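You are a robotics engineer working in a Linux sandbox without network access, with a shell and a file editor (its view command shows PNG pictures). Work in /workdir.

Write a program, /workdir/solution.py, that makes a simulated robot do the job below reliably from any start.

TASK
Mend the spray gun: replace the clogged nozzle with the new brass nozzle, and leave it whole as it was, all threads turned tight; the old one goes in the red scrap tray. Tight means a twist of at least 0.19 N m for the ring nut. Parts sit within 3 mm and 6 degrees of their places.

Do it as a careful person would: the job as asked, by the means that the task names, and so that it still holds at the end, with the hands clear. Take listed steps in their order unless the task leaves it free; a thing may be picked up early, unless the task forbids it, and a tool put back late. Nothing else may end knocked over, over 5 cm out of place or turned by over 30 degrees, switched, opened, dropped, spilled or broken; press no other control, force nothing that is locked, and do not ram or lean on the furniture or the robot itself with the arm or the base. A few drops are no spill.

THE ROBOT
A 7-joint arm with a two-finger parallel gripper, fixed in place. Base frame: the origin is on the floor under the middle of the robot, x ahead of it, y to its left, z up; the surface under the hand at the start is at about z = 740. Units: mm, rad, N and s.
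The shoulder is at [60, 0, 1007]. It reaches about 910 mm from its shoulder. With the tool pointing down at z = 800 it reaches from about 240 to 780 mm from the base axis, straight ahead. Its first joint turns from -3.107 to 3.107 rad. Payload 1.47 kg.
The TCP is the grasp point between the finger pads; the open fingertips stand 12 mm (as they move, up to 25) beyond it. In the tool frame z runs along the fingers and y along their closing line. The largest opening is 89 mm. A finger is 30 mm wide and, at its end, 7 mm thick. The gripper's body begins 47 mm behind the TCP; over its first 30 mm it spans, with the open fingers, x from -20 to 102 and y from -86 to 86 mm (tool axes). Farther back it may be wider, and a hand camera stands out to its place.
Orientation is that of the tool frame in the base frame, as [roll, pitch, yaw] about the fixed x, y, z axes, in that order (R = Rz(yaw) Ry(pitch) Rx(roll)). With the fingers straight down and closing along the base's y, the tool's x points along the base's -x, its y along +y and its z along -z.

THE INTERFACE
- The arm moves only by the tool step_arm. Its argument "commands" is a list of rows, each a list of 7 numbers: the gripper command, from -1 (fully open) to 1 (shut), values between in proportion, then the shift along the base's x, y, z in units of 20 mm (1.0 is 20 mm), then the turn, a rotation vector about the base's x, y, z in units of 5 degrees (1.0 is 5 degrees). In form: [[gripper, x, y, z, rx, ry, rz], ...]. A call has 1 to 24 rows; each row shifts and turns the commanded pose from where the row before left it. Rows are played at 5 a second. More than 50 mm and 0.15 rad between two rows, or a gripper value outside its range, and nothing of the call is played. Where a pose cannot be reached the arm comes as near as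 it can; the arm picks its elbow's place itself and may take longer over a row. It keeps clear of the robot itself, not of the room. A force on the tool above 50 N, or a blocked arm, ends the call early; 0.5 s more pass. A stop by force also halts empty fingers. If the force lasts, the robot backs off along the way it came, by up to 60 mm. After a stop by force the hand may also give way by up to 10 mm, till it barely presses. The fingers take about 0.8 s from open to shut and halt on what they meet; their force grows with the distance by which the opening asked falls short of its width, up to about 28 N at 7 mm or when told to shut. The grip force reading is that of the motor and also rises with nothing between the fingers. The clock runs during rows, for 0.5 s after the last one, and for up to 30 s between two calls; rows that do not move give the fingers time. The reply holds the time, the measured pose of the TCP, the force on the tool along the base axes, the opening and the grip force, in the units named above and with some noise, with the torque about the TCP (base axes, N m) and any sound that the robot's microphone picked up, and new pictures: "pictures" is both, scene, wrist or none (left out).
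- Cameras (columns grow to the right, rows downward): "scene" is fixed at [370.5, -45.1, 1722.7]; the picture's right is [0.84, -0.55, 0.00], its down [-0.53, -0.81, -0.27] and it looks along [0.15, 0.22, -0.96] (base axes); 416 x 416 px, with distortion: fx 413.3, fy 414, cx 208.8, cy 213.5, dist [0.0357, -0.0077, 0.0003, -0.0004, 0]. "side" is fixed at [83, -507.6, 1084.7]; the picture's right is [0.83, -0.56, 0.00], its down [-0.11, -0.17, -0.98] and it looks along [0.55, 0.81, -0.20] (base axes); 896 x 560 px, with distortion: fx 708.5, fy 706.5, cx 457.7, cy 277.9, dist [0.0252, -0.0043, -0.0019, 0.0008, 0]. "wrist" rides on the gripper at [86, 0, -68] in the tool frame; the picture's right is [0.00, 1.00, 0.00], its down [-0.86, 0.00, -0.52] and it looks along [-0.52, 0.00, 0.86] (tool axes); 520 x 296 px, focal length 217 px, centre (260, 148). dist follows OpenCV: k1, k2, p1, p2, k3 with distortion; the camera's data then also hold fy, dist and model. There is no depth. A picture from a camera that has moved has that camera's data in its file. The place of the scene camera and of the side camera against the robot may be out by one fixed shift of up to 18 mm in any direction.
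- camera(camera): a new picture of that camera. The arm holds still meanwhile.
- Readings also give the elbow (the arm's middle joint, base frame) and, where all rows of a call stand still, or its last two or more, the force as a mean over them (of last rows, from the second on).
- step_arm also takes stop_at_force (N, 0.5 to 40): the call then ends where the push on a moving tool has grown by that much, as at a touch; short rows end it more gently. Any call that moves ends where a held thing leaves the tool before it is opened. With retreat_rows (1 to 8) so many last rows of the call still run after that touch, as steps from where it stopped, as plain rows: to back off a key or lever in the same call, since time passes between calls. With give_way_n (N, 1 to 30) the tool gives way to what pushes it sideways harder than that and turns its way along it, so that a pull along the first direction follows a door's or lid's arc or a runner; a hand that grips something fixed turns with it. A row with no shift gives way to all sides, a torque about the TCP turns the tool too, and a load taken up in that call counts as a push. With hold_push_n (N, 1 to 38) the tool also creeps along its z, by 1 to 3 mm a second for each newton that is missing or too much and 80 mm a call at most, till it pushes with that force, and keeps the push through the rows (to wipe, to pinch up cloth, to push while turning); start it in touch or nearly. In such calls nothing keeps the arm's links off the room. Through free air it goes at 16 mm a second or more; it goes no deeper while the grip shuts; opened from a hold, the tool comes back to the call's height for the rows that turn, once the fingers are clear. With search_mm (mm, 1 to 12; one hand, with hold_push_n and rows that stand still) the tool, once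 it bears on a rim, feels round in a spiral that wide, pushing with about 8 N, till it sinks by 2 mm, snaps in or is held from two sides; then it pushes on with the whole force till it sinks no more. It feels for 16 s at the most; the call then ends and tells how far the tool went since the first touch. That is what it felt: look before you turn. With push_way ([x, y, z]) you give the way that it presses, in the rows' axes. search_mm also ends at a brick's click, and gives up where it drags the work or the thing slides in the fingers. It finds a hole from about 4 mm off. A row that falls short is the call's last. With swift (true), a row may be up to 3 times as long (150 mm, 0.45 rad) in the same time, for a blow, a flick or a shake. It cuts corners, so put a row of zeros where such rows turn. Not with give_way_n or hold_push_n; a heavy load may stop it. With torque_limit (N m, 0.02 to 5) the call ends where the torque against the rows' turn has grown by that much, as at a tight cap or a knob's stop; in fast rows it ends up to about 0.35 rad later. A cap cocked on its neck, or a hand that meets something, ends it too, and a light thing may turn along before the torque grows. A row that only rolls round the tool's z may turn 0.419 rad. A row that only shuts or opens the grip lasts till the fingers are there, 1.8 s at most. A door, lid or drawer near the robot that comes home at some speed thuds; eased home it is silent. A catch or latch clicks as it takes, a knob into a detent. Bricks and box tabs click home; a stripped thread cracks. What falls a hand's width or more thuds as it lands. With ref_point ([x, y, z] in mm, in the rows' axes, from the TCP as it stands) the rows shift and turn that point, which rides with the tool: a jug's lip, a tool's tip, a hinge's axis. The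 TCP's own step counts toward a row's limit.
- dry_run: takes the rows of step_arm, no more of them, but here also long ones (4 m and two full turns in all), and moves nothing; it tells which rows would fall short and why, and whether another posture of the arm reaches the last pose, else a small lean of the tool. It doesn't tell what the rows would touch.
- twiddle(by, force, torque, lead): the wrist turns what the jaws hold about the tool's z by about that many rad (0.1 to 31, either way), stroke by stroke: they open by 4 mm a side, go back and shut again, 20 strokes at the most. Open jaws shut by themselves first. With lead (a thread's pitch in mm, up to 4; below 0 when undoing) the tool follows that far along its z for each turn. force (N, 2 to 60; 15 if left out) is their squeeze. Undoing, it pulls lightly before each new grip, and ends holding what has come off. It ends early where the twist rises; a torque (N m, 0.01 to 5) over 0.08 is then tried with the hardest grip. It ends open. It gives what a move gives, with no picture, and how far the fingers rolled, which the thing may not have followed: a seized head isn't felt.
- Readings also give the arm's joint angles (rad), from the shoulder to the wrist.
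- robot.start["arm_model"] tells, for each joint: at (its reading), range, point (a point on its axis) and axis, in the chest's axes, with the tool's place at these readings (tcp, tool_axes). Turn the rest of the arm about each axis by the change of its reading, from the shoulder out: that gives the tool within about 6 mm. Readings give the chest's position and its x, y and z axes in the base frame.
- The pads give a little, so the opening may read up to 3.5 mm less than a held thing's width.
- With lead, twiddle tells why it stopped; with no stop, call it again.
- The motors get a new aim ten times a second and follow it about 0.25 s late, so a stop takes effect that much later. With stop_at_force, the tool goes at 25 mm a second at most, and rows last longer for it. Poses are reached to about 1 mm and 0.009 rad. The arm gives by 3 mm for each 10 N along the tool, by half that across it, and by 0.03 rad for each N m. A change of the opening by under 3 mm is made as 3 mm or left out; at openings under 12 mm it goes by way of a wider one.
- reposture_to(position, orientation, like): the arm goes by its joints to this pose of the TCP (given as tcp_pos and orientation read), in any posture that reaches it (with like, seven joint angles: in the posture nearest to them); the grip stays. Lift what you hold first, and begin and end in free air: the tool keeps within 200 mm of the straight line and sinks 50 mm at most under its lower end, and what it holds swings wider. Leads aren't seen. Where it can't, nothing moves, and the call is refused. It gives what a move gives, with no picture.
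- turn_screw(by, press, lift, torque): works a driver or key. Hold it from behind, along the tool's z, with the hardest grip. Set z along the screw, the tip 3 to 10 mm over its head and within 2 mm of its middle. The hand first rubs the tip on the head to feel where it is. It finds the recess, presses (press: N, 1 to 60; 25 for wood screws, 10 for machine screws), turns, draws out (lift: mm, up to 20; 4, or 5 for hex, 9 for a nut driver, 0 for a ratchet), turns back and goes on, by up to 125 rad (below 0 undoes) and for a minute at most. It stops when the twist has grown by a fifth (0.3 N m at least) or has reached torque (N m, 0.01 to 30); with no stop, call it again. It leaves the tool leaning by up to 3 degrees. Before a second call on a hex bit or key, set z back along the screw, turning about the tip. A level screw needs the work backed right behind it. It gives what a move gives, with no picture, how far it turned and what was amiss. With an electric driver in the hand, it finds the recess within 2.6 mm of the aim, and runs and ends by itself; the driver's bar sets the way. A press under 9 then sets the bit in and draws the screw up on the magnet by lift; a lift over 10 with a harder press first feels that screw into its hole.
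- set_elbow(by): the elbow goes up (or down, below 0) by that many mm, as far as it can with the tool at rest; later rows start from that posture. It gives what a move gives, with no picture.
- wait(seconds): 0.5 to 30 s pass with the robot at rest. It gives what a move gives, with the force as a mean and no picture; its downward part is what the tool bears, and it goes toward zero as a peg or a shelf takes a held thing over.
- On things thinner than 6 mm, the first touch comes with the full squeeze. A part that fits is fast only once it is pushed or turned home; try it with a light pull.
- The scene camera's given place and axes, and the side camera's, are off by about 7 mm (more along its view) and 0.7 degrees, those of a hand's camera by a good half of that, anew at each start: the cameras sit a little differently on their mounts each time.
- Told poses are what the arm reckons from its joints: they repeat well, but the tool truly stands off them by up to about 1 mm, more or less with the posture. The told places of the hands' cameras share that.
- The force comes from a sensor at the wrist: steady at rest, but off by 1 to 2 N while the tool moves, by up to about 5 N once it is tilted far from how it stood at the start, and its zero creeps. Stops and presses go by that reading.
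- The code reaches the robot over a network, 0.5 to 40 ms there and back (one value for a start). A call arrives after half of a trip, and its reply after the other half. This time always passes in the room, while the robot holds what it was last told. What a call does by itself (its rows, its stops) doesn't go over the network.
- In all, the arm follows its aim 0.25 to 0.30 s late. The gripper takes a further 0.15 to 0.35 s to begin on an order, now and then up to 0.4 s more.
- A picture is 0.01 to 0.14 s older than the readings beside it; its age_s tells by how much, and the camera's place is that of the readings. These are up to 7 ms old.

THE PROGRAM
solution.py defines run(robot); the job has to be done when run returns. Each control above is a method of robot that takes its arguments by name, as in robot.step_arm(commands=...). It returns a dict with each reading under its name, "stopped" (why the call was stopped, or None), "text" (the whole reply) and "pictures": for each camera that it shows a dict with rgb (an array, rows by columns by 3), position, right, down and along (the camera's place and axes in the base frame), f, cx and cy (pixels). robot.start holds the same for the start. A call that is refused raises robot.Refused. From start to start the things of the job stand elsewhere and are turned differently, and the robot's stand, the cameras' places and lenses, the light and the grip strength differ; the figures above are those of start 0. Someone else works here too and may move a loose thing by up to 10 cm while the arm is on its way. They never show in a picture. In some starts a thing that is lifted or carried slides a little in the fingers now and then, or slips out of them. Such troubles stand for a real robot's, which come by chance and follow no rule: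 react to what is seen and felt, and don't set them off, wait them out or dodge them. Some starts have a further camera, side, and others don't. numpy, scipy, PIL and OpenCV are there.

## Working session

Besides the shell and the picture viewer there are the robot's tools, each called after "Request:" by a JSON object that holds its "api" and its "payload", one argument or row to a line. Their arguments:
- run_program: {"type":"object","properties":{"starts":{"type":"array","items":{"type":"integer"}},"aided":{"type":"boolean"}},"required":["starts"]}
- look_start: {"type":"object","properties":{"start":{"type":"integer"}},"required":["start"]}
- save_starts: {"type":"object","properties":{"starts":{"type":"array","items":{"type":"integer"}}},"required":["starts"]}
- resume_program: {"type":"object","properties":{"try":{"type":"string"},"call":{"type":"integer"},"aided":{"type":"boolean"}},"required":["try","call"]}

Start 0 reads:
t: 0.0
tcp_pos: [397.7, 153.0, 1128.2]
orientation: [-3.142, 0.0, 3.14]
force: [0.0, 0.0, 0.0]
moment: [0.0, 0.0, 0.0]
width: 88.9
finger_force: 0.0
joint angles: [1.274, -0.452, -0.63, 1.911, -0.26, 1.604, -2.456]
elbow: [63.1, -95.1, 1288.9]
chest position: [0.0, 0.0, 1006.8]
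chest axes: [[1.0, -0.0002, 0.0], [0.0002, 1.0, 0.0], [0.0, 0.0, 1.0]]
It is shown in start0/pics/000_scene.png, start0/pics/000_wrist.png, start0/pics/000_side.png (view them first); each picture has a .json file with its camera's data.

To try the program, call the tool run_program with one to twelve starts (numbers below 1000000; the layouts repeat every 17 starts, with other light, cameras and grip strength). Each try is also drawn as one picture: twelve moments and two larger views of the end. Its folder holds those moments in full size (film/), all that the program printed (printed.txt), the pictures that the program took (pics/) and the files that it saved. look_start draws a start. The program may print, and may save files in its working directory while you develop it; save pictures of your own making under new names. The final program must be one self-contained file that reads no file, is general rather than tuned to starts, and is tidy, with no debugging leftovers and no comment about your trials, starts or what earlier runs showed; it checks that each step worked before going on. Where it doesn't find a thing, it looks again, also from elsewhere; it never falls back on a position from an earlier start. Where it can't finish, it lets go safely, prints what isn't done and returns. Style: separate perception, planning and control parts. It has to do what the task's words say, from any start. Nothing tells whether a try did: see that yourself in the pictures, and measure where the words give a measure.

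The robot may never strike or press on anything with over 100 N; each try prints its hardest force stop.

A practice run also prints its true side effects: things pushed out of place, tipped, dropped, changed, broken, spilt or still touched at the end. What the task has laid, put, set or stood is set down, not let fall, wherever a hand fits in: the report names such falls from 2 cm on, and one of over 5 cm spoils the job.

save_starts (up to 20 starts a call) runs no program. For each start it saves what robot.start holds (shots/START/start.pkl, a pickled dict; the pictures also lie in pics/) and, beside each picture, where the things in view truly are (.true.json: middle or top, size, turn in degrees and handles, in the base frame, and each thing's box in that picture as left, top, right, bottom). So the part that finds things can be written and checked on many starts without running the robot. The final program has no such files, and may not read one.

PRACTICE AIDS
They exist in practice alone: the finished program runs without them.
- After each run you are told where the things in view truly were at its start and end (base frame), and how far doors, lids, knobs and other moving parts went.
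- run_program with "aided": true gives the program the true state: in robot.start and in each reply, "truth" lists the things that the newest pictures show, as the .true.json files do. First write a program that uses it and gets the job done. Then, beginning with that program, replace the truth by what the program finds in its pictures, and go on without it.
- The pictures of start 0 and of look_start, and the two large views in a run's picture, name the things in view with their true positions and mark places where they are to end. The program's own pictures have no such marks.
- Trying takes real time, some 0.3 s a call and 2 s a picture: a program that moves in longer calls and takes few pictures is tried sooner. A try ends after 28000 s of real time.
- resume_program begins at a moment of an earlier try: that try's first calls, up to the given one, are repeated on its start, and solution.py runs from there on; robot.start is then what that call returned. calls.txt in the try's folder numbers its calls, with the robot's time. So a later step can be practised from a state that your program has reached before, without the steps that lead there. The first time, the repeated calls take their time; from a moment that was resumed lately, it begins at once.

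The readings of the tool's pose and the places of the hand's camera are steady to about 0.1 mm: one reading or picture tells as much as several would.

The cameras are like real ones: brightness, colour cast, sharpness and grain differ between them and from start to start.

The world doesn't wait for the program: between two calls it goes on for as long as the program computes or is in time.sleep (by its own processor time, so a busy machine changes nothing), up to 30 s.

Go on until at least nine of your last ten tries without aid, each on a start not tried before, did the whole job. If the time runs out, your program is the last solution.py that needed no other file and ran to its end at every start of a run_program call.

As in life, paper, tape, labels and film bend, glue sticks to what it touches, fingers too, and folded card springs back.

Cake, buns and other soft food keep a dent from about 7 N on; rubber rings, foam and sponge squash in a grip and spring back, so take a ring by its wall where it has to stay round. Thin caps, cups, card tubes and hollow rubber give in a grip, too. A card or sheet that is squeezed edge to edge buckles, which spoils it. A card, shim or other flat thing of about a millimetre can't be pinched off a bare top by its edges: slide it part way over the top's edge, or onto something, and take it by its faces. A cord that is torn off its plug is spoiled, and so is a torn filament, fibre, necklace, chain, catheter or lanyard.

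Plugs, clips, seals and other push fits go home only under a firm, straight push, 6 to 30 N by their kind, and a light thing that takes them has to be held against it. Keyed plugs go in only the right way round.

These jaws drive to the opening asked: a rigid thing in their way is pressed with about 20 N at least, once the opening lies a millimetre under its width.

```bash
cd /workdir && ls -laR . | head -50 && cat start0/pics/*.json && nproc && free -g && python3 -c "import cv2, scipy, numpy, sys; print(cv2.__version__, scipy.__version__, numpy.__version__, sys.version)"; pip list 2>/dev/null
```

```text
.:
total 16
drwxr-xr-x  4 agent agent 4096 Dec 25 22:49 .
drwxr-xr-x 22 root  root  4096 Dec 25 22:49 ..
drwxr-xr-x  2 agent agent 4096 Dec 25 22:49 pics
drwxr-xr-x  3 agent agent 4096 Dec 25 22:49 start0

./pics:
total 8
drwxr-xr-x 2 agent agent 4096 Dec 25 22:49 .
drwxr-xr-x 4 agent agent 4096 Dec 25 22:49 ..

./start0:
total 12
drwxr-xr-x 3 agent agent 4096 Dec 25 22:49 .
drwxr-xr-x 4 agent agent 4096 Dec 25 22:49 ..
drwxr-xr-x 2 agent agent 4096 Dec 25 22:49 pics

./start0/pics:
total 1156
drwxr-xr-x 2 agent agent   4096 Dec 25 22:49 .
drwxr-xr-x 3 agent agent   4096 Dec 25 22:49 ..
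-rw-r--r-- 1 agent agent    275 Jan  1  1970 000_scene.json
-rw-r--r-- 1 agent agent 277664 Jan  1  1970 000_scene.png
-rw-r--r-- 1 agent agent    275 Jan  1  1970 000_side.json
-rw-r--r-- 1 agent agent 638328 Jan  1  1970 000_side.png
-rw-r--r-- 1 agent agent    193 Jan  1  1970 000_wrist.json
-rw-r--r-- 1 agent agent 244052 Jan  1  1970 000_wrist.png
{"position": [370.5, -45.1, 1722.7], "right": [0.8362, -0.5484, 0.0], "down": [-0.5282, -0.8055, -0.2686], "along": [0.1473, 0.2246, -0.9632], "f": 413.3, "cx": 208.8, "cy": 213.5, "fy": 414.0, "dist": [0.0357, -0.0077, 0.0003, -0.0004, 0], "model": "radial", "age_s": 0.065}{"position": [83.0, -507.6, 1084.7], "right": [0.8296, -0.5584, 0.0], "down": [-0.1129, -0.1677, -0.9794], "along": [0.5468, 0.8125, -0.2022], "f": 708.5, "cx": 457.7, "cy": 277.9, "fy": 706.5, "dist": [0.0252, -0.0043, -0.0019, 0.0008, 0], "model": "radial", "age_s": 0.079}{"position": [312.1, 153.1, 1195.9], "right": [0.0013, 1.0, 0.0015], "down": [0.8562, -0.0018, 0.5167], "along": [0.5167, 0.0007, -0.8562], "f": 217.1, "cx": 260.0, "cy": 148.0, "age_s": 0.027}2
               total        used        free      shared  buff/cache   available
Mem:               3           0           3           0           0           3
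Swap:              0           0           0
4.12.0 1.16.1 2.3.5 3.13.15 (main, Aug  5 2026, 12:25:43) [GCC 15.3.0]
```

View /workdir/start0/pics/000_scene.png

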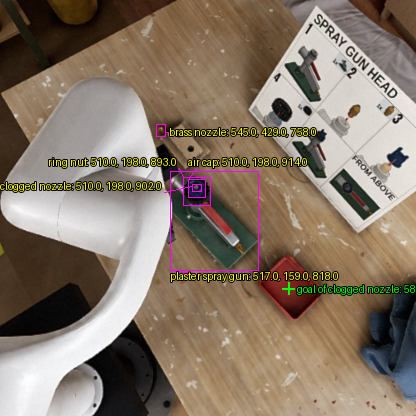

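View /workdir/start0/pics/000_wrist.png

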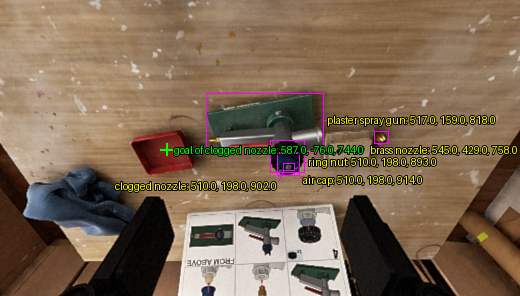

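View /workdir/start0/pics/000_side.png

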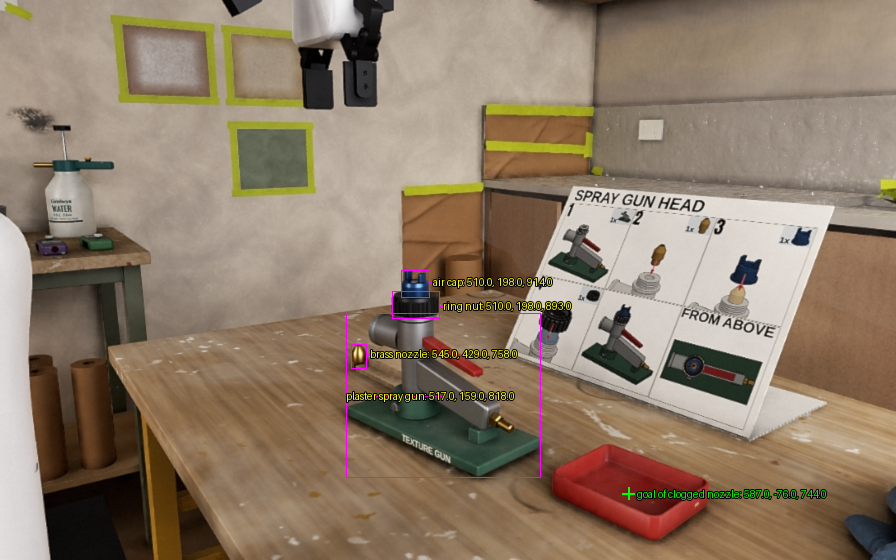

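Request:
{"api": "save_starts", "payload": {
  "starts": [0,1,2,3,4,5,6,7,8,9,10,11,12,13,14,15,16]
}}

```text
shots/0: start.pkl, pics/000_scene.true.json, pics/000_wrist.true.json, pics/000_side.true.json
shots/1: start.pkl, pics/000_scene.true.json, pics/000_wrist.true.json, pics/000_side.true.json
shots/2: start.pkl, pics/000_scene.true.json, pics/000_wrist.true.json, pics/000_side.true.json
shots/3: start.pkl, pics/000_scene.true.json, pics/000_wrist.true.json, pics/000_side.true.json
shots/4: start.pkl, pics/000_scene.true.json, pics/000_wrist.true.json, pics/000_side.true.json
shots/5: start.pkl, pics/000_scene.true.json, pics/000_wrist.true.json, pics/000_side.true.json
shots/6: start.pkl, pics/000_scene.true.json, pics/000_wrist.true.json, pics/000_side.true.json
shots/7: start.pkl, pics/000_scene.true.json, pics/000_wrist.true.json, pics/000_side.true.json
shots/8: start.pkl, pics/000_scene.true.json, pics/000_wrist.true.json, pics/000_side.true.json
shots/9: start.pkl, pics/000_scene.true.json, pics/000_wrist.true.json, pics/000_side.true.json
shots/10: start.pkl, pics/000_scene.true.json, pics/000_wrist.true.json, pics/000_side.true.json
shots/11: start.pkl, pics/000_scene.true.json, pics/000_wrist.true.json, pics/000_side.true.json
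shots/12: start.pkl, pics/000_scene.true.json, pics/000_wrist.true.json, pics/000_side.true.json
shots/13: start.pkl, pics/000_scene.true.json, pics/000_wrist.true.json, pics/000_side.true.json
shots/14: start.pkl, pics/000_scene.true.json, pics/000_wrist.true.json, pics/000_side.true.json
shots/15: start.pkl, pics/000_scene.true.json, pics/000_wrist.true.json, pics/000_side.true.json
shots/16: start.pkl, pics/000_scene.true.json, pics/000_wrist.true.json, pics/000_side.true.json
```

```bash
cd /workdir && ls -R shots/0; cat shots/0/pics/000_scene.true.json; echo; cat shots/0/pics/000_wrist.true.json; echo; python3 -c "
import pickle
s=pickle.load(open('shots/0/start.pkl','rb'))
for k,v in s.items():
    if k=='pictures':
        for c,p in v.items():
            print(c,{a:(b if a!='rgb' else b.shape) for a,b in p.items()})
    else: print(k,repr(v))
"
```

```text
shots/0:
pics
start.pkl

shots/0/pics:
000_scene.json
000_scene.png
000_scene.true.json
000_side.json
000_side.png
000_side.true.json
000_wrist.json
000_wrist.png
000_wrist.true.json
{"time_s": 0.0, "things": [{"name": "plaster spray gun", "centre": [517.0, 159.0, 818.0], "size": [231.0, 104.0, 156.0], "yaw": -79.0, "tilt": 0, "foot_top_z": [740.0, 896.0], "box": [170, 171, 258, 270]}, {"name": "brass nozzle", "centre": [545.0, 429.0, 758.0], "size": [22.0, 22.0, 36.0], "yaw": 88.0, "tilt": 0, "foot_top_z": [740.0, 776.0], "box": [156, 124, 165, 136]}, {"name": "air cap", "centre": [510.0, 198.0, 914.0], "size": [39.0, 39.0, 36.0], "yaw": -79.0, "tilt": 0, "foot_top_z": [896.0, 932.0], "box": [188, 179, 205, 197]}, {"name": "ring nut", "centre": [510.0, 198.0, 893.0], "size": [54.0, 54.0, 22.0], "yaw": -79.0, "tilt": 0, "foot_top_z": [882.0, 904.0], "box": [183, 177, 210, 205]}, {"name": "clogged nozzle", "centre":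 [510.0, 198.0, 902.0], "size": [22.0, 22.0, 36.0], "yaw": -79.0, "tilt": 0, "foot_top_z": [884.0, 920.0], "box": [192, 184, 201, 191]}, {"name": "gun scrap", "top": [587.0, -76.0, 744.0], "size": [114.0, 94.0], "yaw": -80.0}]}
{"time_s": 0.0, "things": [{"name": "plaster spray gun", "centre": [517.0, 159.0, 818.0], "size": [231.0, 104.0, 156.0], "yaw": -79.0, "tilt": 0, "foot_top_z": [740.0, 896.0], "box": [206, 93, 323, 153]}, {"name": "brass nozzle", "centre": [545.0, 429.0, 758.0], "size": [22.0, 22.0, 36.0], "yaw": 88.0, "tilt": 0, "foot_top_z": [740.0, 776.0], "box": [374, 131, 388, 143]}, {"name": "air cap", "centre": [510.0, 198.0, 914.0], "size": [39.0, 39.0, 36.0], "yaw": -79.0, "tilt": 0, "foot_top_z": [896.0, 932.0], "box": [277, 152, 299, 175]}, {"name": "ring nut", "centre": [510.0, 198.0, 893.0], "size": [54.0, 54.0, 22.0], "yaw": -79.0, "tilt": 0, "foot_top_z": [882.0, 904.0], "box": [270, 140, 304, 172]}, {"name": "clogged nozzle", "centre": [510.0, 198.0, 902.0], "size": [22.0, 22.0, 36.0], "yaw": -79.0, "tilt": 0, "foot_top_z": [884.0, 920.0], "box": [283, 163, 294, 170]}, {"name": "gun scrap", "top": [587.0, -76.0, 744.0], "size": [114.0, 94.0], "yaw": -80.0}]}
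stopped None
text 't: 0.0\ntcp_pos: [397.7, 153.0, 1128.2]\norientation: [-3.142, 0.0, 3.14]\nforce: [0.0, 0.0, 0.0]\nmoment: [0.0, 0.0, 0.0]\nwidth: 88.9\nfinger_force: 0.0\njoint angles: [1.274, -0.452, -0.63, 1.911, -0.26, 1.604, -2.456]\nelbow: [63.1, -95.1, 1288.9]\nchest position: [0.0, 0.0, 1006.8]\nchest axes: [[1.0, -0.0002, 0.0], [0.0002, 1.0, 0.0], [0.0, 0.0, 1.0]]'
t 0.0
tcp_pos [397.7, 153.0, 1128.2]
orientation [-3.142, 0.0, 3.14]
force [0.0, 0.0, 0.0]
moment [0.0, 0.0, 0.0]
width 88.9
finger_force 0.0
joint angles [1.274, -0.452, -0.63, 1.911, -0.26, 1.604, -2.456]
elbow [63.1, -95.1, 1288.9]
chest position [0.0, 0.0, 1006.8]
chest axes [[1.0, -0.0002, 0.0], [0.0002, 1.0, 0.0], [0.0, 0.0, 1.0]]
scene {'position': array([ 370.5,  -45.1, 1722.7]), 'right': array([ 0.8362, -0.5484,  0.    ]), 'down': array([-0.5282, -0.8055, -0.2686]), 'along': array([ 0.1473,  0.2246, -0.9632]), 'f': 413.3, 'cx': 208.8, 'cy': 213.5, 'fy': 414.0, 'dist': array([ 0.0357, -0.0077,  0.0003, -0.0004,  0.    ]), 'model': 'radial', 'age_s': 0.065, 'rgb': (416, 416, 3)}
wrist {'position': array([ 312.1,  153.1, 1195.9]), 'right': array([0.0013, 1.    , 0.0015]), 'down': array([ 0.8562, -0.0018,  0.5167]), 'along': array([ 5.167e-01,  7.000e-04, -8.562e-01]), 'f': 217.1, 'cx': 260.0, 'cy': 148.0, 'age_s': 0.027, 'rgb': (296, 520, 3)}
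side {'position': array([  83. , -507.6, 1084.7]), 'right': array([ 0.8296, -0.5584,  0.    ]), 'down': array([-0.1129, -0.1677, -0.9794]), 'along': array([ 0.5468,  0.8125, -0.2022]), 'f': 708.5, 'cx': 457.7, 'cy': 277.9, 'fy': 706.5, 'dist': array([ 0.0252, -0.0043, -0.0019,  0.0008,  0.    ]), 'model': 'radial', 'age_s': 0.079, 'rgb': (560, 896, 3)}
arm_model {'at': [1.27426, -0.45204, -0.62937, 1.91114, -0.25988, 1.60326, -2.45481], 'range': [[-3.05433, 3.05433], [-2.02458, 2.05949], [-3.05433, 3.05433], [-0.05236, 3.15905], [-3.05433, 3.05433], [-1.65806, 3.10669], [-3.05433, 3.05433]], 'point': [[60.0, 0.0, 0.0], [60.0, 0.0, 0.0], [22.6, -122.4, 263.6], [63.3, -94.9, 282.1], [339.0, 104.8, 368.1], [339.0, 104.8, 368.1], [397.8, 153.0, 271.1]], 'axis': [[0.0, 0.0, 1.0], [-0.9563, 0.2923, 0.0], [-0.1277, -0.4178, 0.8995], [-0.6183, 0.7427, 0.2572], [0.7736, 0.6328, 0.0326], [-0.6332, 0.774, 0.0004], [-0.0001, 0.0004, -1.0]], 'slides': [False, False, False, False, False, False, False], 'tcp': [397.8, 153.0, 121.3], 'tool_axes': [[-1.0, 0.0011, 0.0001], [0.0011, 1.0, 0.0004], [-0.0001, 0.0004, -1.0]]}
```

```bash
cd /workdir && python3 -c "
from PIL import Image
im=Image.open('shots/0/pics/000_side.png') if __import__('os').path.exists('shots/0/pics/000_side.png') else None
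im.crop((490,170,850,450)).resize((1440,1120),Image.LANCZOS).save('/tmp/card.png')
im.crop((330,250,560,490)).resize((1150,1200),Image.LANCZOS).save('/tmp/gun.png')
"
```

```text
(no output)
```

View /tmp/card.png

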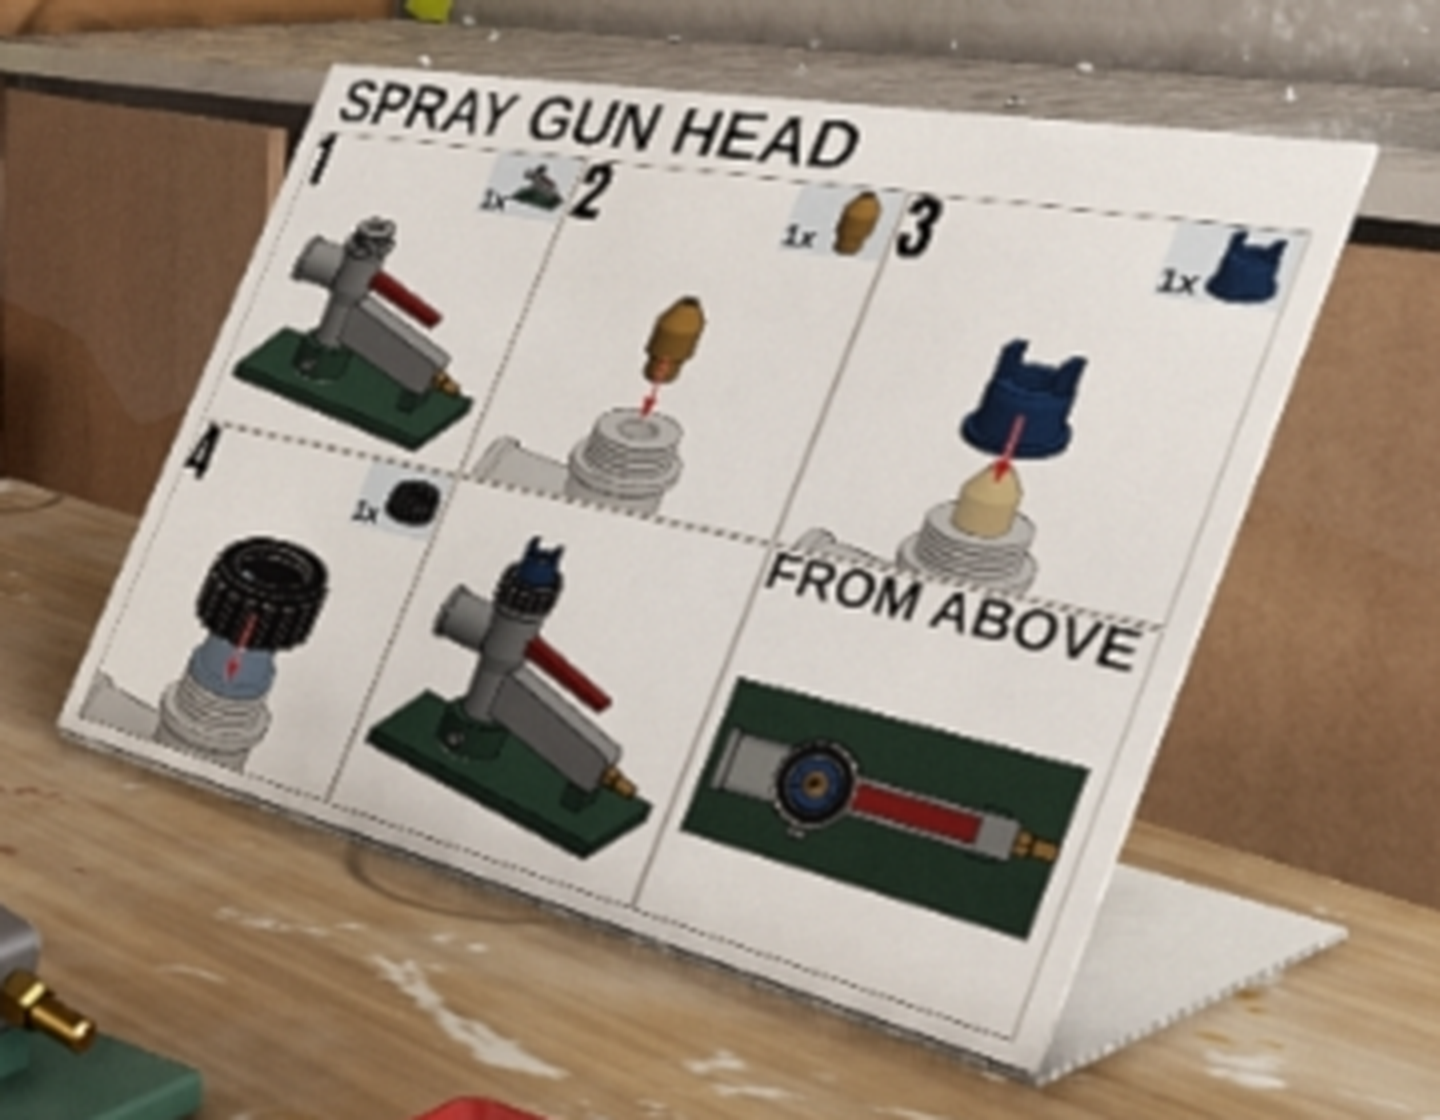

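View /tmp/gun.png

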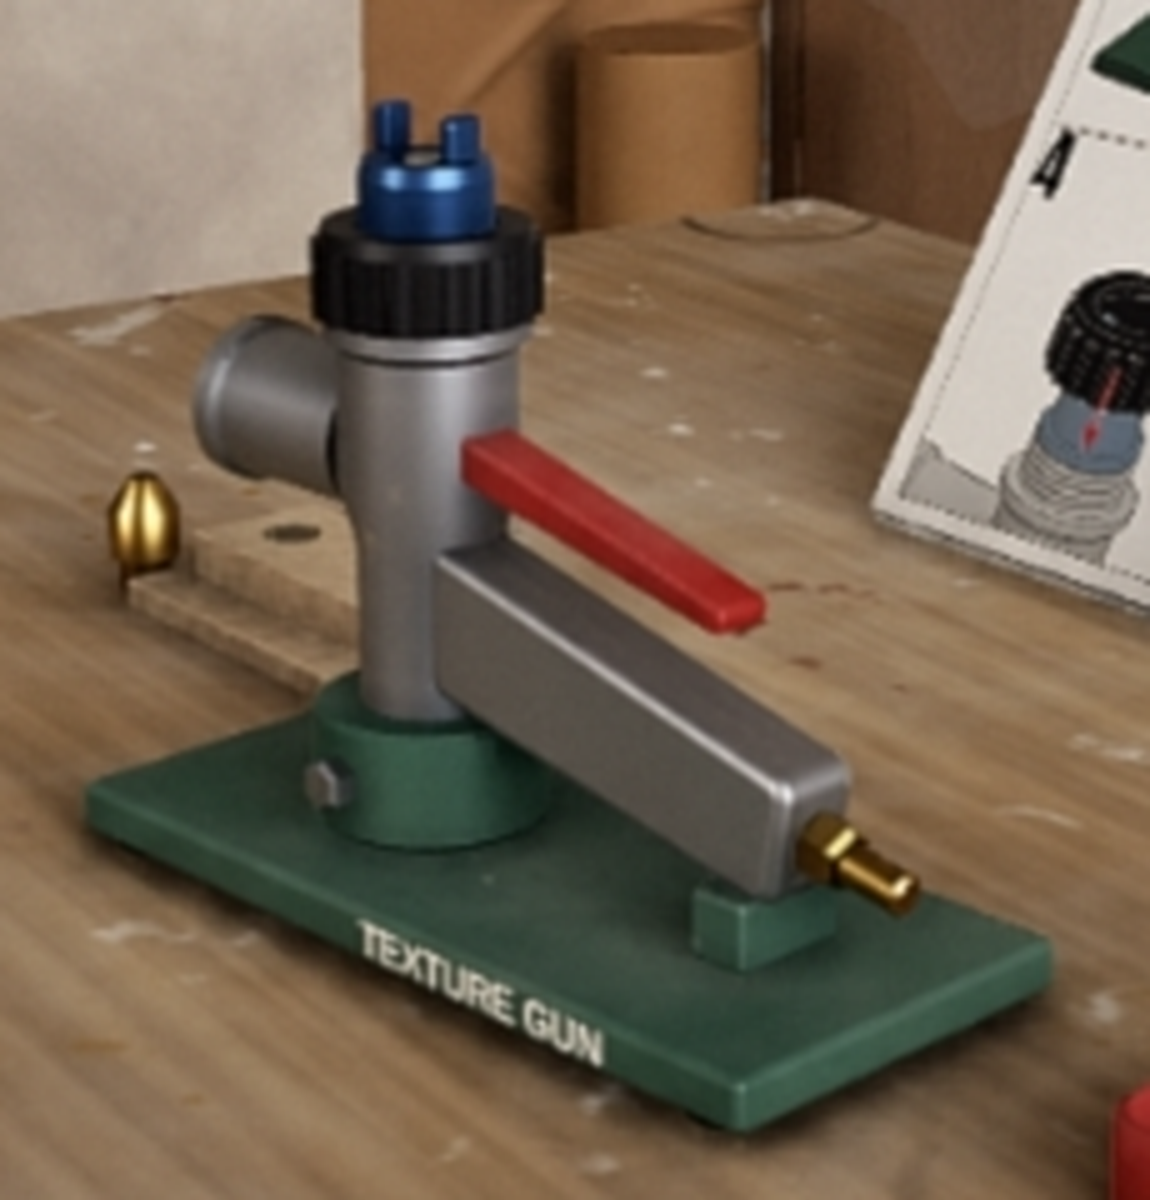

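```bash
cd /workdir && python3 -c "
import json,pickle
for i in range(17):
    s=pickle.load(open(f'shots/{i}/start.pkl','rb'))
    print(i,s['tcp_pos'],s['orientation'],list(s['pictures']), s['chest position'], s['joint angles'])
    seen={}
    for c in s['pictures']:
        for t in json.load(open(f'shots/{i}/pics/000_{c}.true.json'))['things']:
            seen.setdefault(t['name'],t)
    for n,t in seen.items():
        print('    ',n,t.get('centre',t.get('top')),t['size'],t['yaw'],t.get('foot_top_z'))
"
```

```text
0 [397.7, 153.0, 1128.2] [-3.142, 0.0, 3.14] ['scene', 'wrist', 'side'] [0.0, 0.0, 1006.8] [1.274, -0.452, -0.63, 1.911, -0.26, 1.604, -2.456]
     plaster spray gun [517.0, 159.0, 818.0] [231.0, 104.0, 156.0] -79.0 [740.0, 896.0]
     brass nozzle [545.0, 429.0, 758.0] [22.0, 22.0, 36.0] 88.0 [740.0, 776.0]
     air cap [510.0, 198.0, 914.0] [39.0, 39.0, 36.0] -79.0 [896.0, 932.0]
     ring nut [510.0, 198.0, 893.0] [54.0, 54.0, 22.0] -79.0 [882.0, 904.0]
     clogged nozzle [510.0, 198.0, 902.0] [22.0, 22.0, 36.0] -79.0 [884.0, 920.0]
     gun scrap [587.0, -76.0, 744.0] [114.0, 94.0] -80.0 None
1 [186.7, -435.2, 1180.6] [-3.14, 0.002, -3.142] ['scene', 'wrist', 'side'] [-0.2, -0.1, 1007.0] [-1.285, -0.012, -0.003, 1.436, 0.0, 1.714, 1.854]
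     plaster spray gun [428.0, -522.0, 818.0] [231.0, 104.0, 156.0] -132.0 [740.0, 896.0]
     brass nozzle [567.0, -313.0, 758.0] [22.0, 22.0, 36.0] -98.0 [740.0, 776.0]
     air cap [456.0, -492.0, 914.0] [39.0, 39.0, 36.0] -132.0 [896.0, 932.0]
     ring nut [456.0, -492.0, 893.0] [54.0, 54.0, 22.0] -132.0 [882.0, 904.0]
     clogged nozzle [456.0, -492.0, 902.0] [22.0, 22.0, 36.0] -132.0 [884.0, 920.0]
     gun scrap [123.0, -592.0, 744.0] [114.0, 94.0] -114.0 None
2 [390.6, -33.3, 1090.4] [3.14, 0.0, 3.141] ['scene', 'wrist', 'side'] [-0.0, -0.1, 1006.9] [1.175, -0.869, -0.778, 2.105, -0.571, 1.71, -2.623]
     plaster spray gun [592.0, 417.0, 818.0] [231.0, 104.0, 156.0] -45.0 [740.0, 896.0]
     brass nozzle [394.0, 462.0, 758.0] [22.0, 22.0, 36.0] 15.0 [740.0, 776.0]
     air cap [563.0, 445.0, 914.0] [39.0, 39.0, 36.0] -45.0 [896.0, 932.0]
     ring nut [563.0, 445.0, 893.0] [54.0, 54.0, 22.0] -45.0 [882.0, 904.0]
     clogged nozzle [563.0, 445.0, 902.0] [22.0, 22.0, 36.0] -45.0 [884.0, 920.0]
     gun scrap [691.0, 156.0, 744.0] [114.0, 94.0] -17.0 None
3 [382.5, 47.1, 1155.6] [3.14, 0.0, 3.142] ['scene', 'wrist', 'side'] [-0.0, 0.2, 1006.9] [1.412, -0.773, -0.71, 1.901, -0.492, 1.843, -2.426]
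     plaster spray gun [525.0, 132.0, 818.0] [231.0, 104.0, 156.0] -69.0 [740.0, 896.0]
     brass nozzle [559.0, 345.0, 768.0] [22.0, 22.0, 36.0] 34.0 [748.0, 787.0]
     air cap [511.0, 170.0, 914.0] [39.0, 39.0, 36.0] -69.0 [896.0, 932.0]
     ring nut [511.0, 170.0, 893.0] [54.0, 54.0, 22.0] -69.0 [882.0, 904.0]
     clogged nozzle [511.0, 170.0, 902.0] [22.0, 22.0, 36.0] -69.0 [884.0, 920.0]
     gun scrap [596.0, -131.0, 744.0] [114.0, 94.0] -88.0 None
4 [142.6, 345.9, 1148.6] [3.14, 0.002, 3.142] ['scene', 'wrist', 'side'] [-0.3, 0.1, 1007.0] [1.333, -0.375, 0.003, 1.89, 0.0, 1.625, -1.806]
     plaster spray gun [427.0, 363.0, 818.0] [231.0, 104.0, 156.0] -73.0 [740.0, 896.0]
     brass nozzle [261.0, 544.0, 758.0] [22.0, 22.0, 36.0] -45.0 [740.0, 776.0]
     air cap [416.0, 401.0, 914.0] [39.0, 39.0, 36.0] -73.0 [896.0, 932.0]
     ring nut [416.0, 401.0, 893.0] [54.0, 54.0, 22.0] -73.0 [882.0, 904.0]
     clogged nozzle [416.0, 401.0, 902.0] [22.0, 22.0, 36.0] -73.0 [884.0, 920.0]
     gun scrap [616.0, 241.0, 744.0] [114.0, 94.0] -51.0 None
5 [205.0, -384.1, 1134.1] [3.14, 0.0, -3.142] ['scene', 'wrist', 'side'] [-0.0, 0.1, 1006.9] [-1.216, -0.204, 0.005, 1.777, 0.002, 1.569, 1.93]
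     plaster spray gun [498.0, -182.0, 818.0] [231.0, 104.0, 156.0] -160.0 [740.0, 896.0]
     brass nozzle [638.0, 50.0, 751.0] [22.0, 22.0, 36.0] -102.0 [735.0, 766.0]
     air cap [536.0, -168.0, 914.0] [39.0, 39.0, 36.0] -160.0 [896.0, 932.0]
     ring nut [536.0, -168.0, 893.0] [54.0, 54.0, 22.0] -160.0 [882.0, 904.0]
     clogged nozzle [536.0, -168.0, 902.0] [22.0, 22.0, 36.0] -160.0 [884.0, 920.0]
     gun scrap [555.0, -435.0, 744.0] [114.0, 94.0] -90.0 None
6 [434.3, 55.4, 1097.0] [-3.141, 0.0, 3.14] ['scene', 'wrist', 'side'] [-0.0, 0.0, 1007.1] [1.461, -0.693, -0.897, 1.97, -0.524, 1.639, -2.485]
     plaster spray gun [640.0, 231.0, 818.0] [231.0, 104.0, 156.0] -123.0 [740.0, 896.0]
     brass nozzle [555.0, 459.0, 758.0] [22.0, 22.0, 36.0] -75.0 [740.0, 776.0]
     air cap [662.0, 265.0, 914.0] [39.0, 39.0, 36.0] -123.0 [896.0, 932.0]
     ring nut [662.0, 265.0, 893.0] [54.0, 54.0, 22.0] -123.0 [882.0, 904.0]
     clogged nozzle [662.0, 265.0, 902.0] [22.0, 22.0, 36.0] -123.0 [884.0, 920.0]
     gun scrap [569.0, 29.0, 744.0] [114.0, 94.0] -90.0 None
     red scrap tray [569.0, 29.0, 752.0] [120.0, 100.0, 25.0] -90.0 [740.0, 765.0]
7 [407.9, -153.3, 1144.7] [3.142, 0.0, -3.142] ['scene', 'wrist', 'side'] [0.2, -0.1, 1006.8] [-0.513, -0.297, 0.079, 1.834, 0.023, 1.604, 2.705]
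     plaster spray gun [547.0, 184.0, 818.0] [231.0, 104.0, 156.0] -153.0 [740.0, 896.0]
     brass nozzle [607.0, 401.0, 758.0] [22.0, 22.0, 36.0] -63.0 [740.0, 776.0]
     air cap [583.0, 203.0, 914.0] [39.0, 39.0, 36.0] -153.0 [896.0, 932.0]
     ring nut [583.0, 203.0, 893.0] [54.0, 54.0, 22.0] -153.0 [882.0, 904.0]
     clogged nozzle [583.0, 203.0, 902.0] [22.0, 22.0, 36.0] -153.0 [884.0, 920.0]
     gun scrap [587.0, -26.0, 744.0] [114.0, 94.0] -90.0 None
8 [386.9, 51.9, 1157.3] [-3.142, 0.0, 3.142] ['scene', 'wrist', 'side'] [-0.0, -0.0, 1007.0] [1.421, -0.75, -0.723, 1.883, -0.487, 1.836, -2.431]
     plaster spray gun [634.0, -220.0, 818.0] [231.0, 104.0, 156.0] -60.0 [740.0, 896.0]
     brass nozzle [611.0, 92.0, 758.0] [22.0, 22.0, 36.0] -176.0 [740.0, 776.0]
     air cap [614.0, -185.0, 914.0] [39.0, 39.0, 36.0] -60.0 [896.0, 932.0]
     ring nut [614.0, -185.0, 893.0] [54.0, 54.0, 22.0] -60.0 [882.0, 904.0]
     clogged nozzle [614.0, -185.0, 902.0] [22.0, 22.0, 36.0] -60.0 [884.0, 920.0]
     gun scrap [541.0, -428.0, 744.0] [114.0, 94.0] -90.0 None
9 [340.6, 320.8, 1108.2] [3.141, 0.0, 3.142] ['scene', 'wrist', 'side'] [0.1, 0.1, 1006.9] [0.84, -0.169, 0.012, 1.819, 0.002, 1.492, -2.292]
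     plaster spray gun [648.0, -35.0, 818.0] [231.0, 104.0, 156.0] -74.0 [740.0, 896.0]
     brass nozzle [714.0, 207.0, 751.0] [22.0, 22.0, 36.0] -97.0 [736.0, 766.0]
     air cap [636.0, 4.0, 914.0] [39.0, 39.0, 36.0] -74.0 [896.0, 932.0]
     ring nut [636.0, 4.0, 893.0] [54.0, 54.0, 22.0] -74.0 [882.0, 904.0]
     clogged nozzle [636.0, 4.0, 902.0] [22.0, 22.0, 36.0] -74.0 [884.0, 920.0]
     gun scrap [610.0, -290.0, 744.0] [114.0, 94.0] -61.0 None
10 [363.3, 346.2, 1082.4] [-3.141, -0.004, 3.14] ['scene', 'wrist', 'side'] [0.0, 0.0, 1007.1] [0.819, -0.061, 0.03, 1.778, 0.005, 1.426, -2.292]
     plaster spray gun [487.0, 155.0, 818.0] [231.0, 104.0, 156.0] -76.0 [740.0, 896.0]
     brass nozzle [616.0, 422.0, 767.0] [22.0, 22.0, 36.0] 172.0 [749.0, 785.0]
     air cap [477.0, 194.0, 914.0] [39.0, 39.0, 36.0] -76.0 [896.0, 932.0]
     ring nut [477.0, 194.0, 893.0] [54.0, 54.0, 22.0] -76.0 [882.0, 904.0]
     clogged nozzle [477.0, 194.0, 902.0] [22.0, 22.0, 36.0] -76.0 [884.0, 920.0]
     gun scrap [522.0, -77.0, 744.0] [114.0, 94.0] -129.0 None
     spares board [579.0, 390.0, 751.0] [110.0, 80.0, 23.0] -89.0 [740.0, 763.0]
11 [396.1, -16.7, 1152.1] [3.141, -0.002, 3.139] ['scene', 'wrist', 'side'] [0.2, -0.1, 1007.0] [-1.557, -0.901, 0.775, 1.864, 0.627, 1.937, 2.386]
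     plaster spray gun [727.0, 134.0, 818.0] [231.0, 104.0, 156.0] -84.0 [740.0, 896.0]
     brass nozzle [614.0, 452.0, 751.0] [22.0, 22.0, 36.0] 173.0 [736.0, 766.0]
     air cap [722.0, 174.0, 914.0] [39.0, 39.0, 36.0] -84.0 [896.0, 932.0]
     ring nut [722.0, 174.0, 893.0] [54.0, 54.0, 22.0] -84.0 [882.0, 904.0]
     clogged nozzle [722.0, 174.0, 902.0] [22.0, 22.0, 36.0] -84.0 [884.0, 920.0]
     gun scrap [647.0, -129.0, 744.0] [114.0, 94.0] -93.0 None
12 [370.4, -7.1, 1109.3] [3.142, -0.001, 3.141] ['scene', 'wrist', 'side'] [0.1, -0.1, 1006.9] [1.304, -0.951, -0.721, 2.086, -0.586, 1.82, -2.471]
     plaster spray gun [572.0, 149.0, 818.0] [231.0, 104.0, 156.0] -69.0 [740.0, 896.0]
     brass nozzle [615.0, 436.0, 767.0] [22.0, 22.0, 36.0] 94.0 [749.0, 785.0]
     air cap [557.0, 187.0, 914.0] [39.0, 39.0, 36.0] -69.0 [896.0, 932.0]
     ring nut [557.0, 187.0, 893.0] [54.0, 54.0, 22.0] -69.0 [882.0, 904.0]
     clogged nozzle [557.0, 187.0, 902.0] [22.0, 22.0, 36.0] -69.0 [884.0, 920.0]
     gun scrap [533.0, -62.0, 744.0] [114.0, 94.0] -77.0 None
     red scrap tray [533.0, -62.0, 752.0] [120.0, 100.0, 25.0] -77.0 [740.0, 765.0]
13 [412.0, 136.8, 1132.2] [-3.142, 0.0, -3.141] ['scene', 'wrist', 'side'] [-0.1, 0.0, 1007.0] [1.285, -0.442, -0.681, 1.876, -0.272, 1.616, -2.503]
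     plaster spray gun [568.0, 190.0, 818.0] [231.0, 104.0, 156.0] -52.0 [740.0, 896.0]
     brass nozzle [539.0, 408.0, 751.0] [22.0, 22.0, 36.0] 115.0 [738.0, 764.0]
     air cap [543.0, 222.0, 914.0] [39.0, 39.0, 36.0] -52.0 [896.0, 932.0]
     ring nut [543.0, 222.0, 893.0] [54.0, 54.0, 22.0] -52.0 [882.0, 904.0]
     clogged nozzle [543.0, 222.0, 902.0] [22.0, 22.0, 36.0] -52.0 [884.0, 920.0]
     gun scrap [603.0, -14.0, 744.0] [114.0, 94.0] -83.0 None
14 [338.4, 139.8, 1151.7] [-3.14, 0.0, 3.14] ['scene', 'wrist', 'side'] [0.2, 0.0, 1006.9] [1.112, -0.583, -0.412, 1.977, -0.225, 1.705, -2.409]
     plaster spray gun [519.0, 157.0, 818.0] [231.0, 104.0, 156.0] -90.0 [740.0, 896.0]
     brass nozzle [554.0, 348.0, 758.0] [22.0, 22.0, 36.0] 131.0 [740.0, 776.0]
     air cap [519.0, 197.0, 914.0] [39.0, 39.0, 36.0] -90.0 [896.0, 932.0]
     ring nut [519.0, 197.0, 893.0] [54.0, 54.0, 22.0] -90.0 [882.0, 904.0]
     clogged nozzle [519.0, 197.0, 902.0] [22.0, 22.0, 36.0] -90.0 [884.0, 920.0]
     gun scrap [548.0, -73.0, 744.0] [114.0, 94.0] -121.0 None
15 [358.0, -352.1, 1159.5] [-3.142, 0.0, 3.141] ['scene', 'wrist', 'side'] [-0.1, 0.0, 1006.8] [-0.869, -0.007, 0.0, 1.492, 0.0, 1.655, 2.272]
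     plaster spray gun [683.0, -59.0, 818.0] [231.0, 104.0, 156.0] -52.0 [740.0, 896.0]
     brass nozzle [582.0, 238.0, 758.0] [22.0, 22.0, 36.0] 10.0 [740.0, 776.0]
     air cap [658.0, -27.0, 914.0] [39.0, 39.0, 36.0] -52.0 [896.0, 932.0]
     ring nut [658.0, -27.0, 893.0] [54.0, 54.0, 22.0] -52.0 [882.0, 904.0]
     clogged nozzle [658.0, -27.0, 902.0] [22.0, 22.0, 36.0] -52.0 [884.0, 920.0]
     gun scrap [621.0, -281.0, 744.0] [114.0, 94.0] -86.0 None
16 [363.9, 59.1, 1114.0] [-3.14, 0.002, 3.142] ['scene', 'wrist', 'side'] [0.1, 0.2, 1007.0] [1.339, -0.834, -0.667, 2.091, -0.487, 1.744, -2.379]
     plaster spray gun [547.0, 150.0, 818.0] [231.0, 104.0, 156.0] -130.0 [740.0, 896.0]
     brass nozzle [659.0, 324.0, 758.0] [22.0, 22.0, 36.0] -163.0 [740.0, 776.0]
     air cap [573.0, 182.0, 914.0] [39.0, 39.0, 36.0] -130.0 [896.0, 932.0]
     ring nut [573.0, 182.0, 893.0] [54.0, 54.0, 22.0] -130.0 [882.0, 904.0]
     clogged nozzle [573.0, 182.0, 902.0] [22.0, 22.0, 36.0] -130.0 [884.0, 920.0]
     gun scrap [565.0, -67.0, 744.0] [114.0, 94.0] -85.0 None
     red scrap tray [565.0, -67.0, 752.0] [120.0, 100.0, 25.0] -85.0 [740.0, 765.0]
```

```bash
cd /workdir && python3 -c "
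from PIL import Image, ImageDraw
import json
for name,(w,h),cols in [('scene',(416,416),4),('wrist',(520,296),3),('side',(896,560),2)]:
    ims=[Image.open(f'shots/{i}/pics/000_{name}.png') for i in range(17)]
    print(name,[im.size for im in ims])
    if name=='side': 
        cols=3; ims=[im.resize((597,373)) for im in ims]; w,h=597,373
    per={'scene':12,'wrist':18,'side':9}[name]
    for k in range(0,17,per):
        sub=ims[k:k+per]
        rows=(len(sub)+cols-1)//cols
        M=Image.new('RGB',(w*cols,h*rows))
        d=ImageDraw.Draw(M)
        for j,im in enumerate(sub):
            M.paste(im,((j%cols)*w,(j//cols)*h)); d.text(((j%cols)*w+4,(j//cols)*h+4),str(k+j),fill=(255,255,0),font_size=20)
        M.save(f'/tmp/m_{name}_{k}.png')
"; ls /tmp/m_*
```

```text
scene [(416, 416), (416, 416), (416, 416), (416, 416), (416, 416), (416, 416), (416, 416), (416, 416), (416, 416), (416, 416), (416, 416), (416, 416), (416, 416), (416, 416), (416, 416), (416, 416), (416, 416)]
wrist [(520, 296), (520, 296), (520, 296), (520, 296), (520, 296), (520, 296), (520, 296), (520, 296), (520, 296), (520, 296), (520, 296), (520, 296), (520, 296), (520, 296), (520, 296), (520, 296), (520, 296)]
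side [(896, 560), (896, 560), (896, 560), (896, 560), (896, 560), (896, 560), (896, 560), (896, 560), (896, 560), (896, 560), (896, 560), (896, 560), (896, 560), (896, 560), (896, 560), (896, 560), (896, 560)]
/tmp/m_scene_0.png
/tmp/m_scene_12.png
/tmp/m_side_0.png
/tmp/m_side_9.png
/tmp/m_wrist_0.png
```

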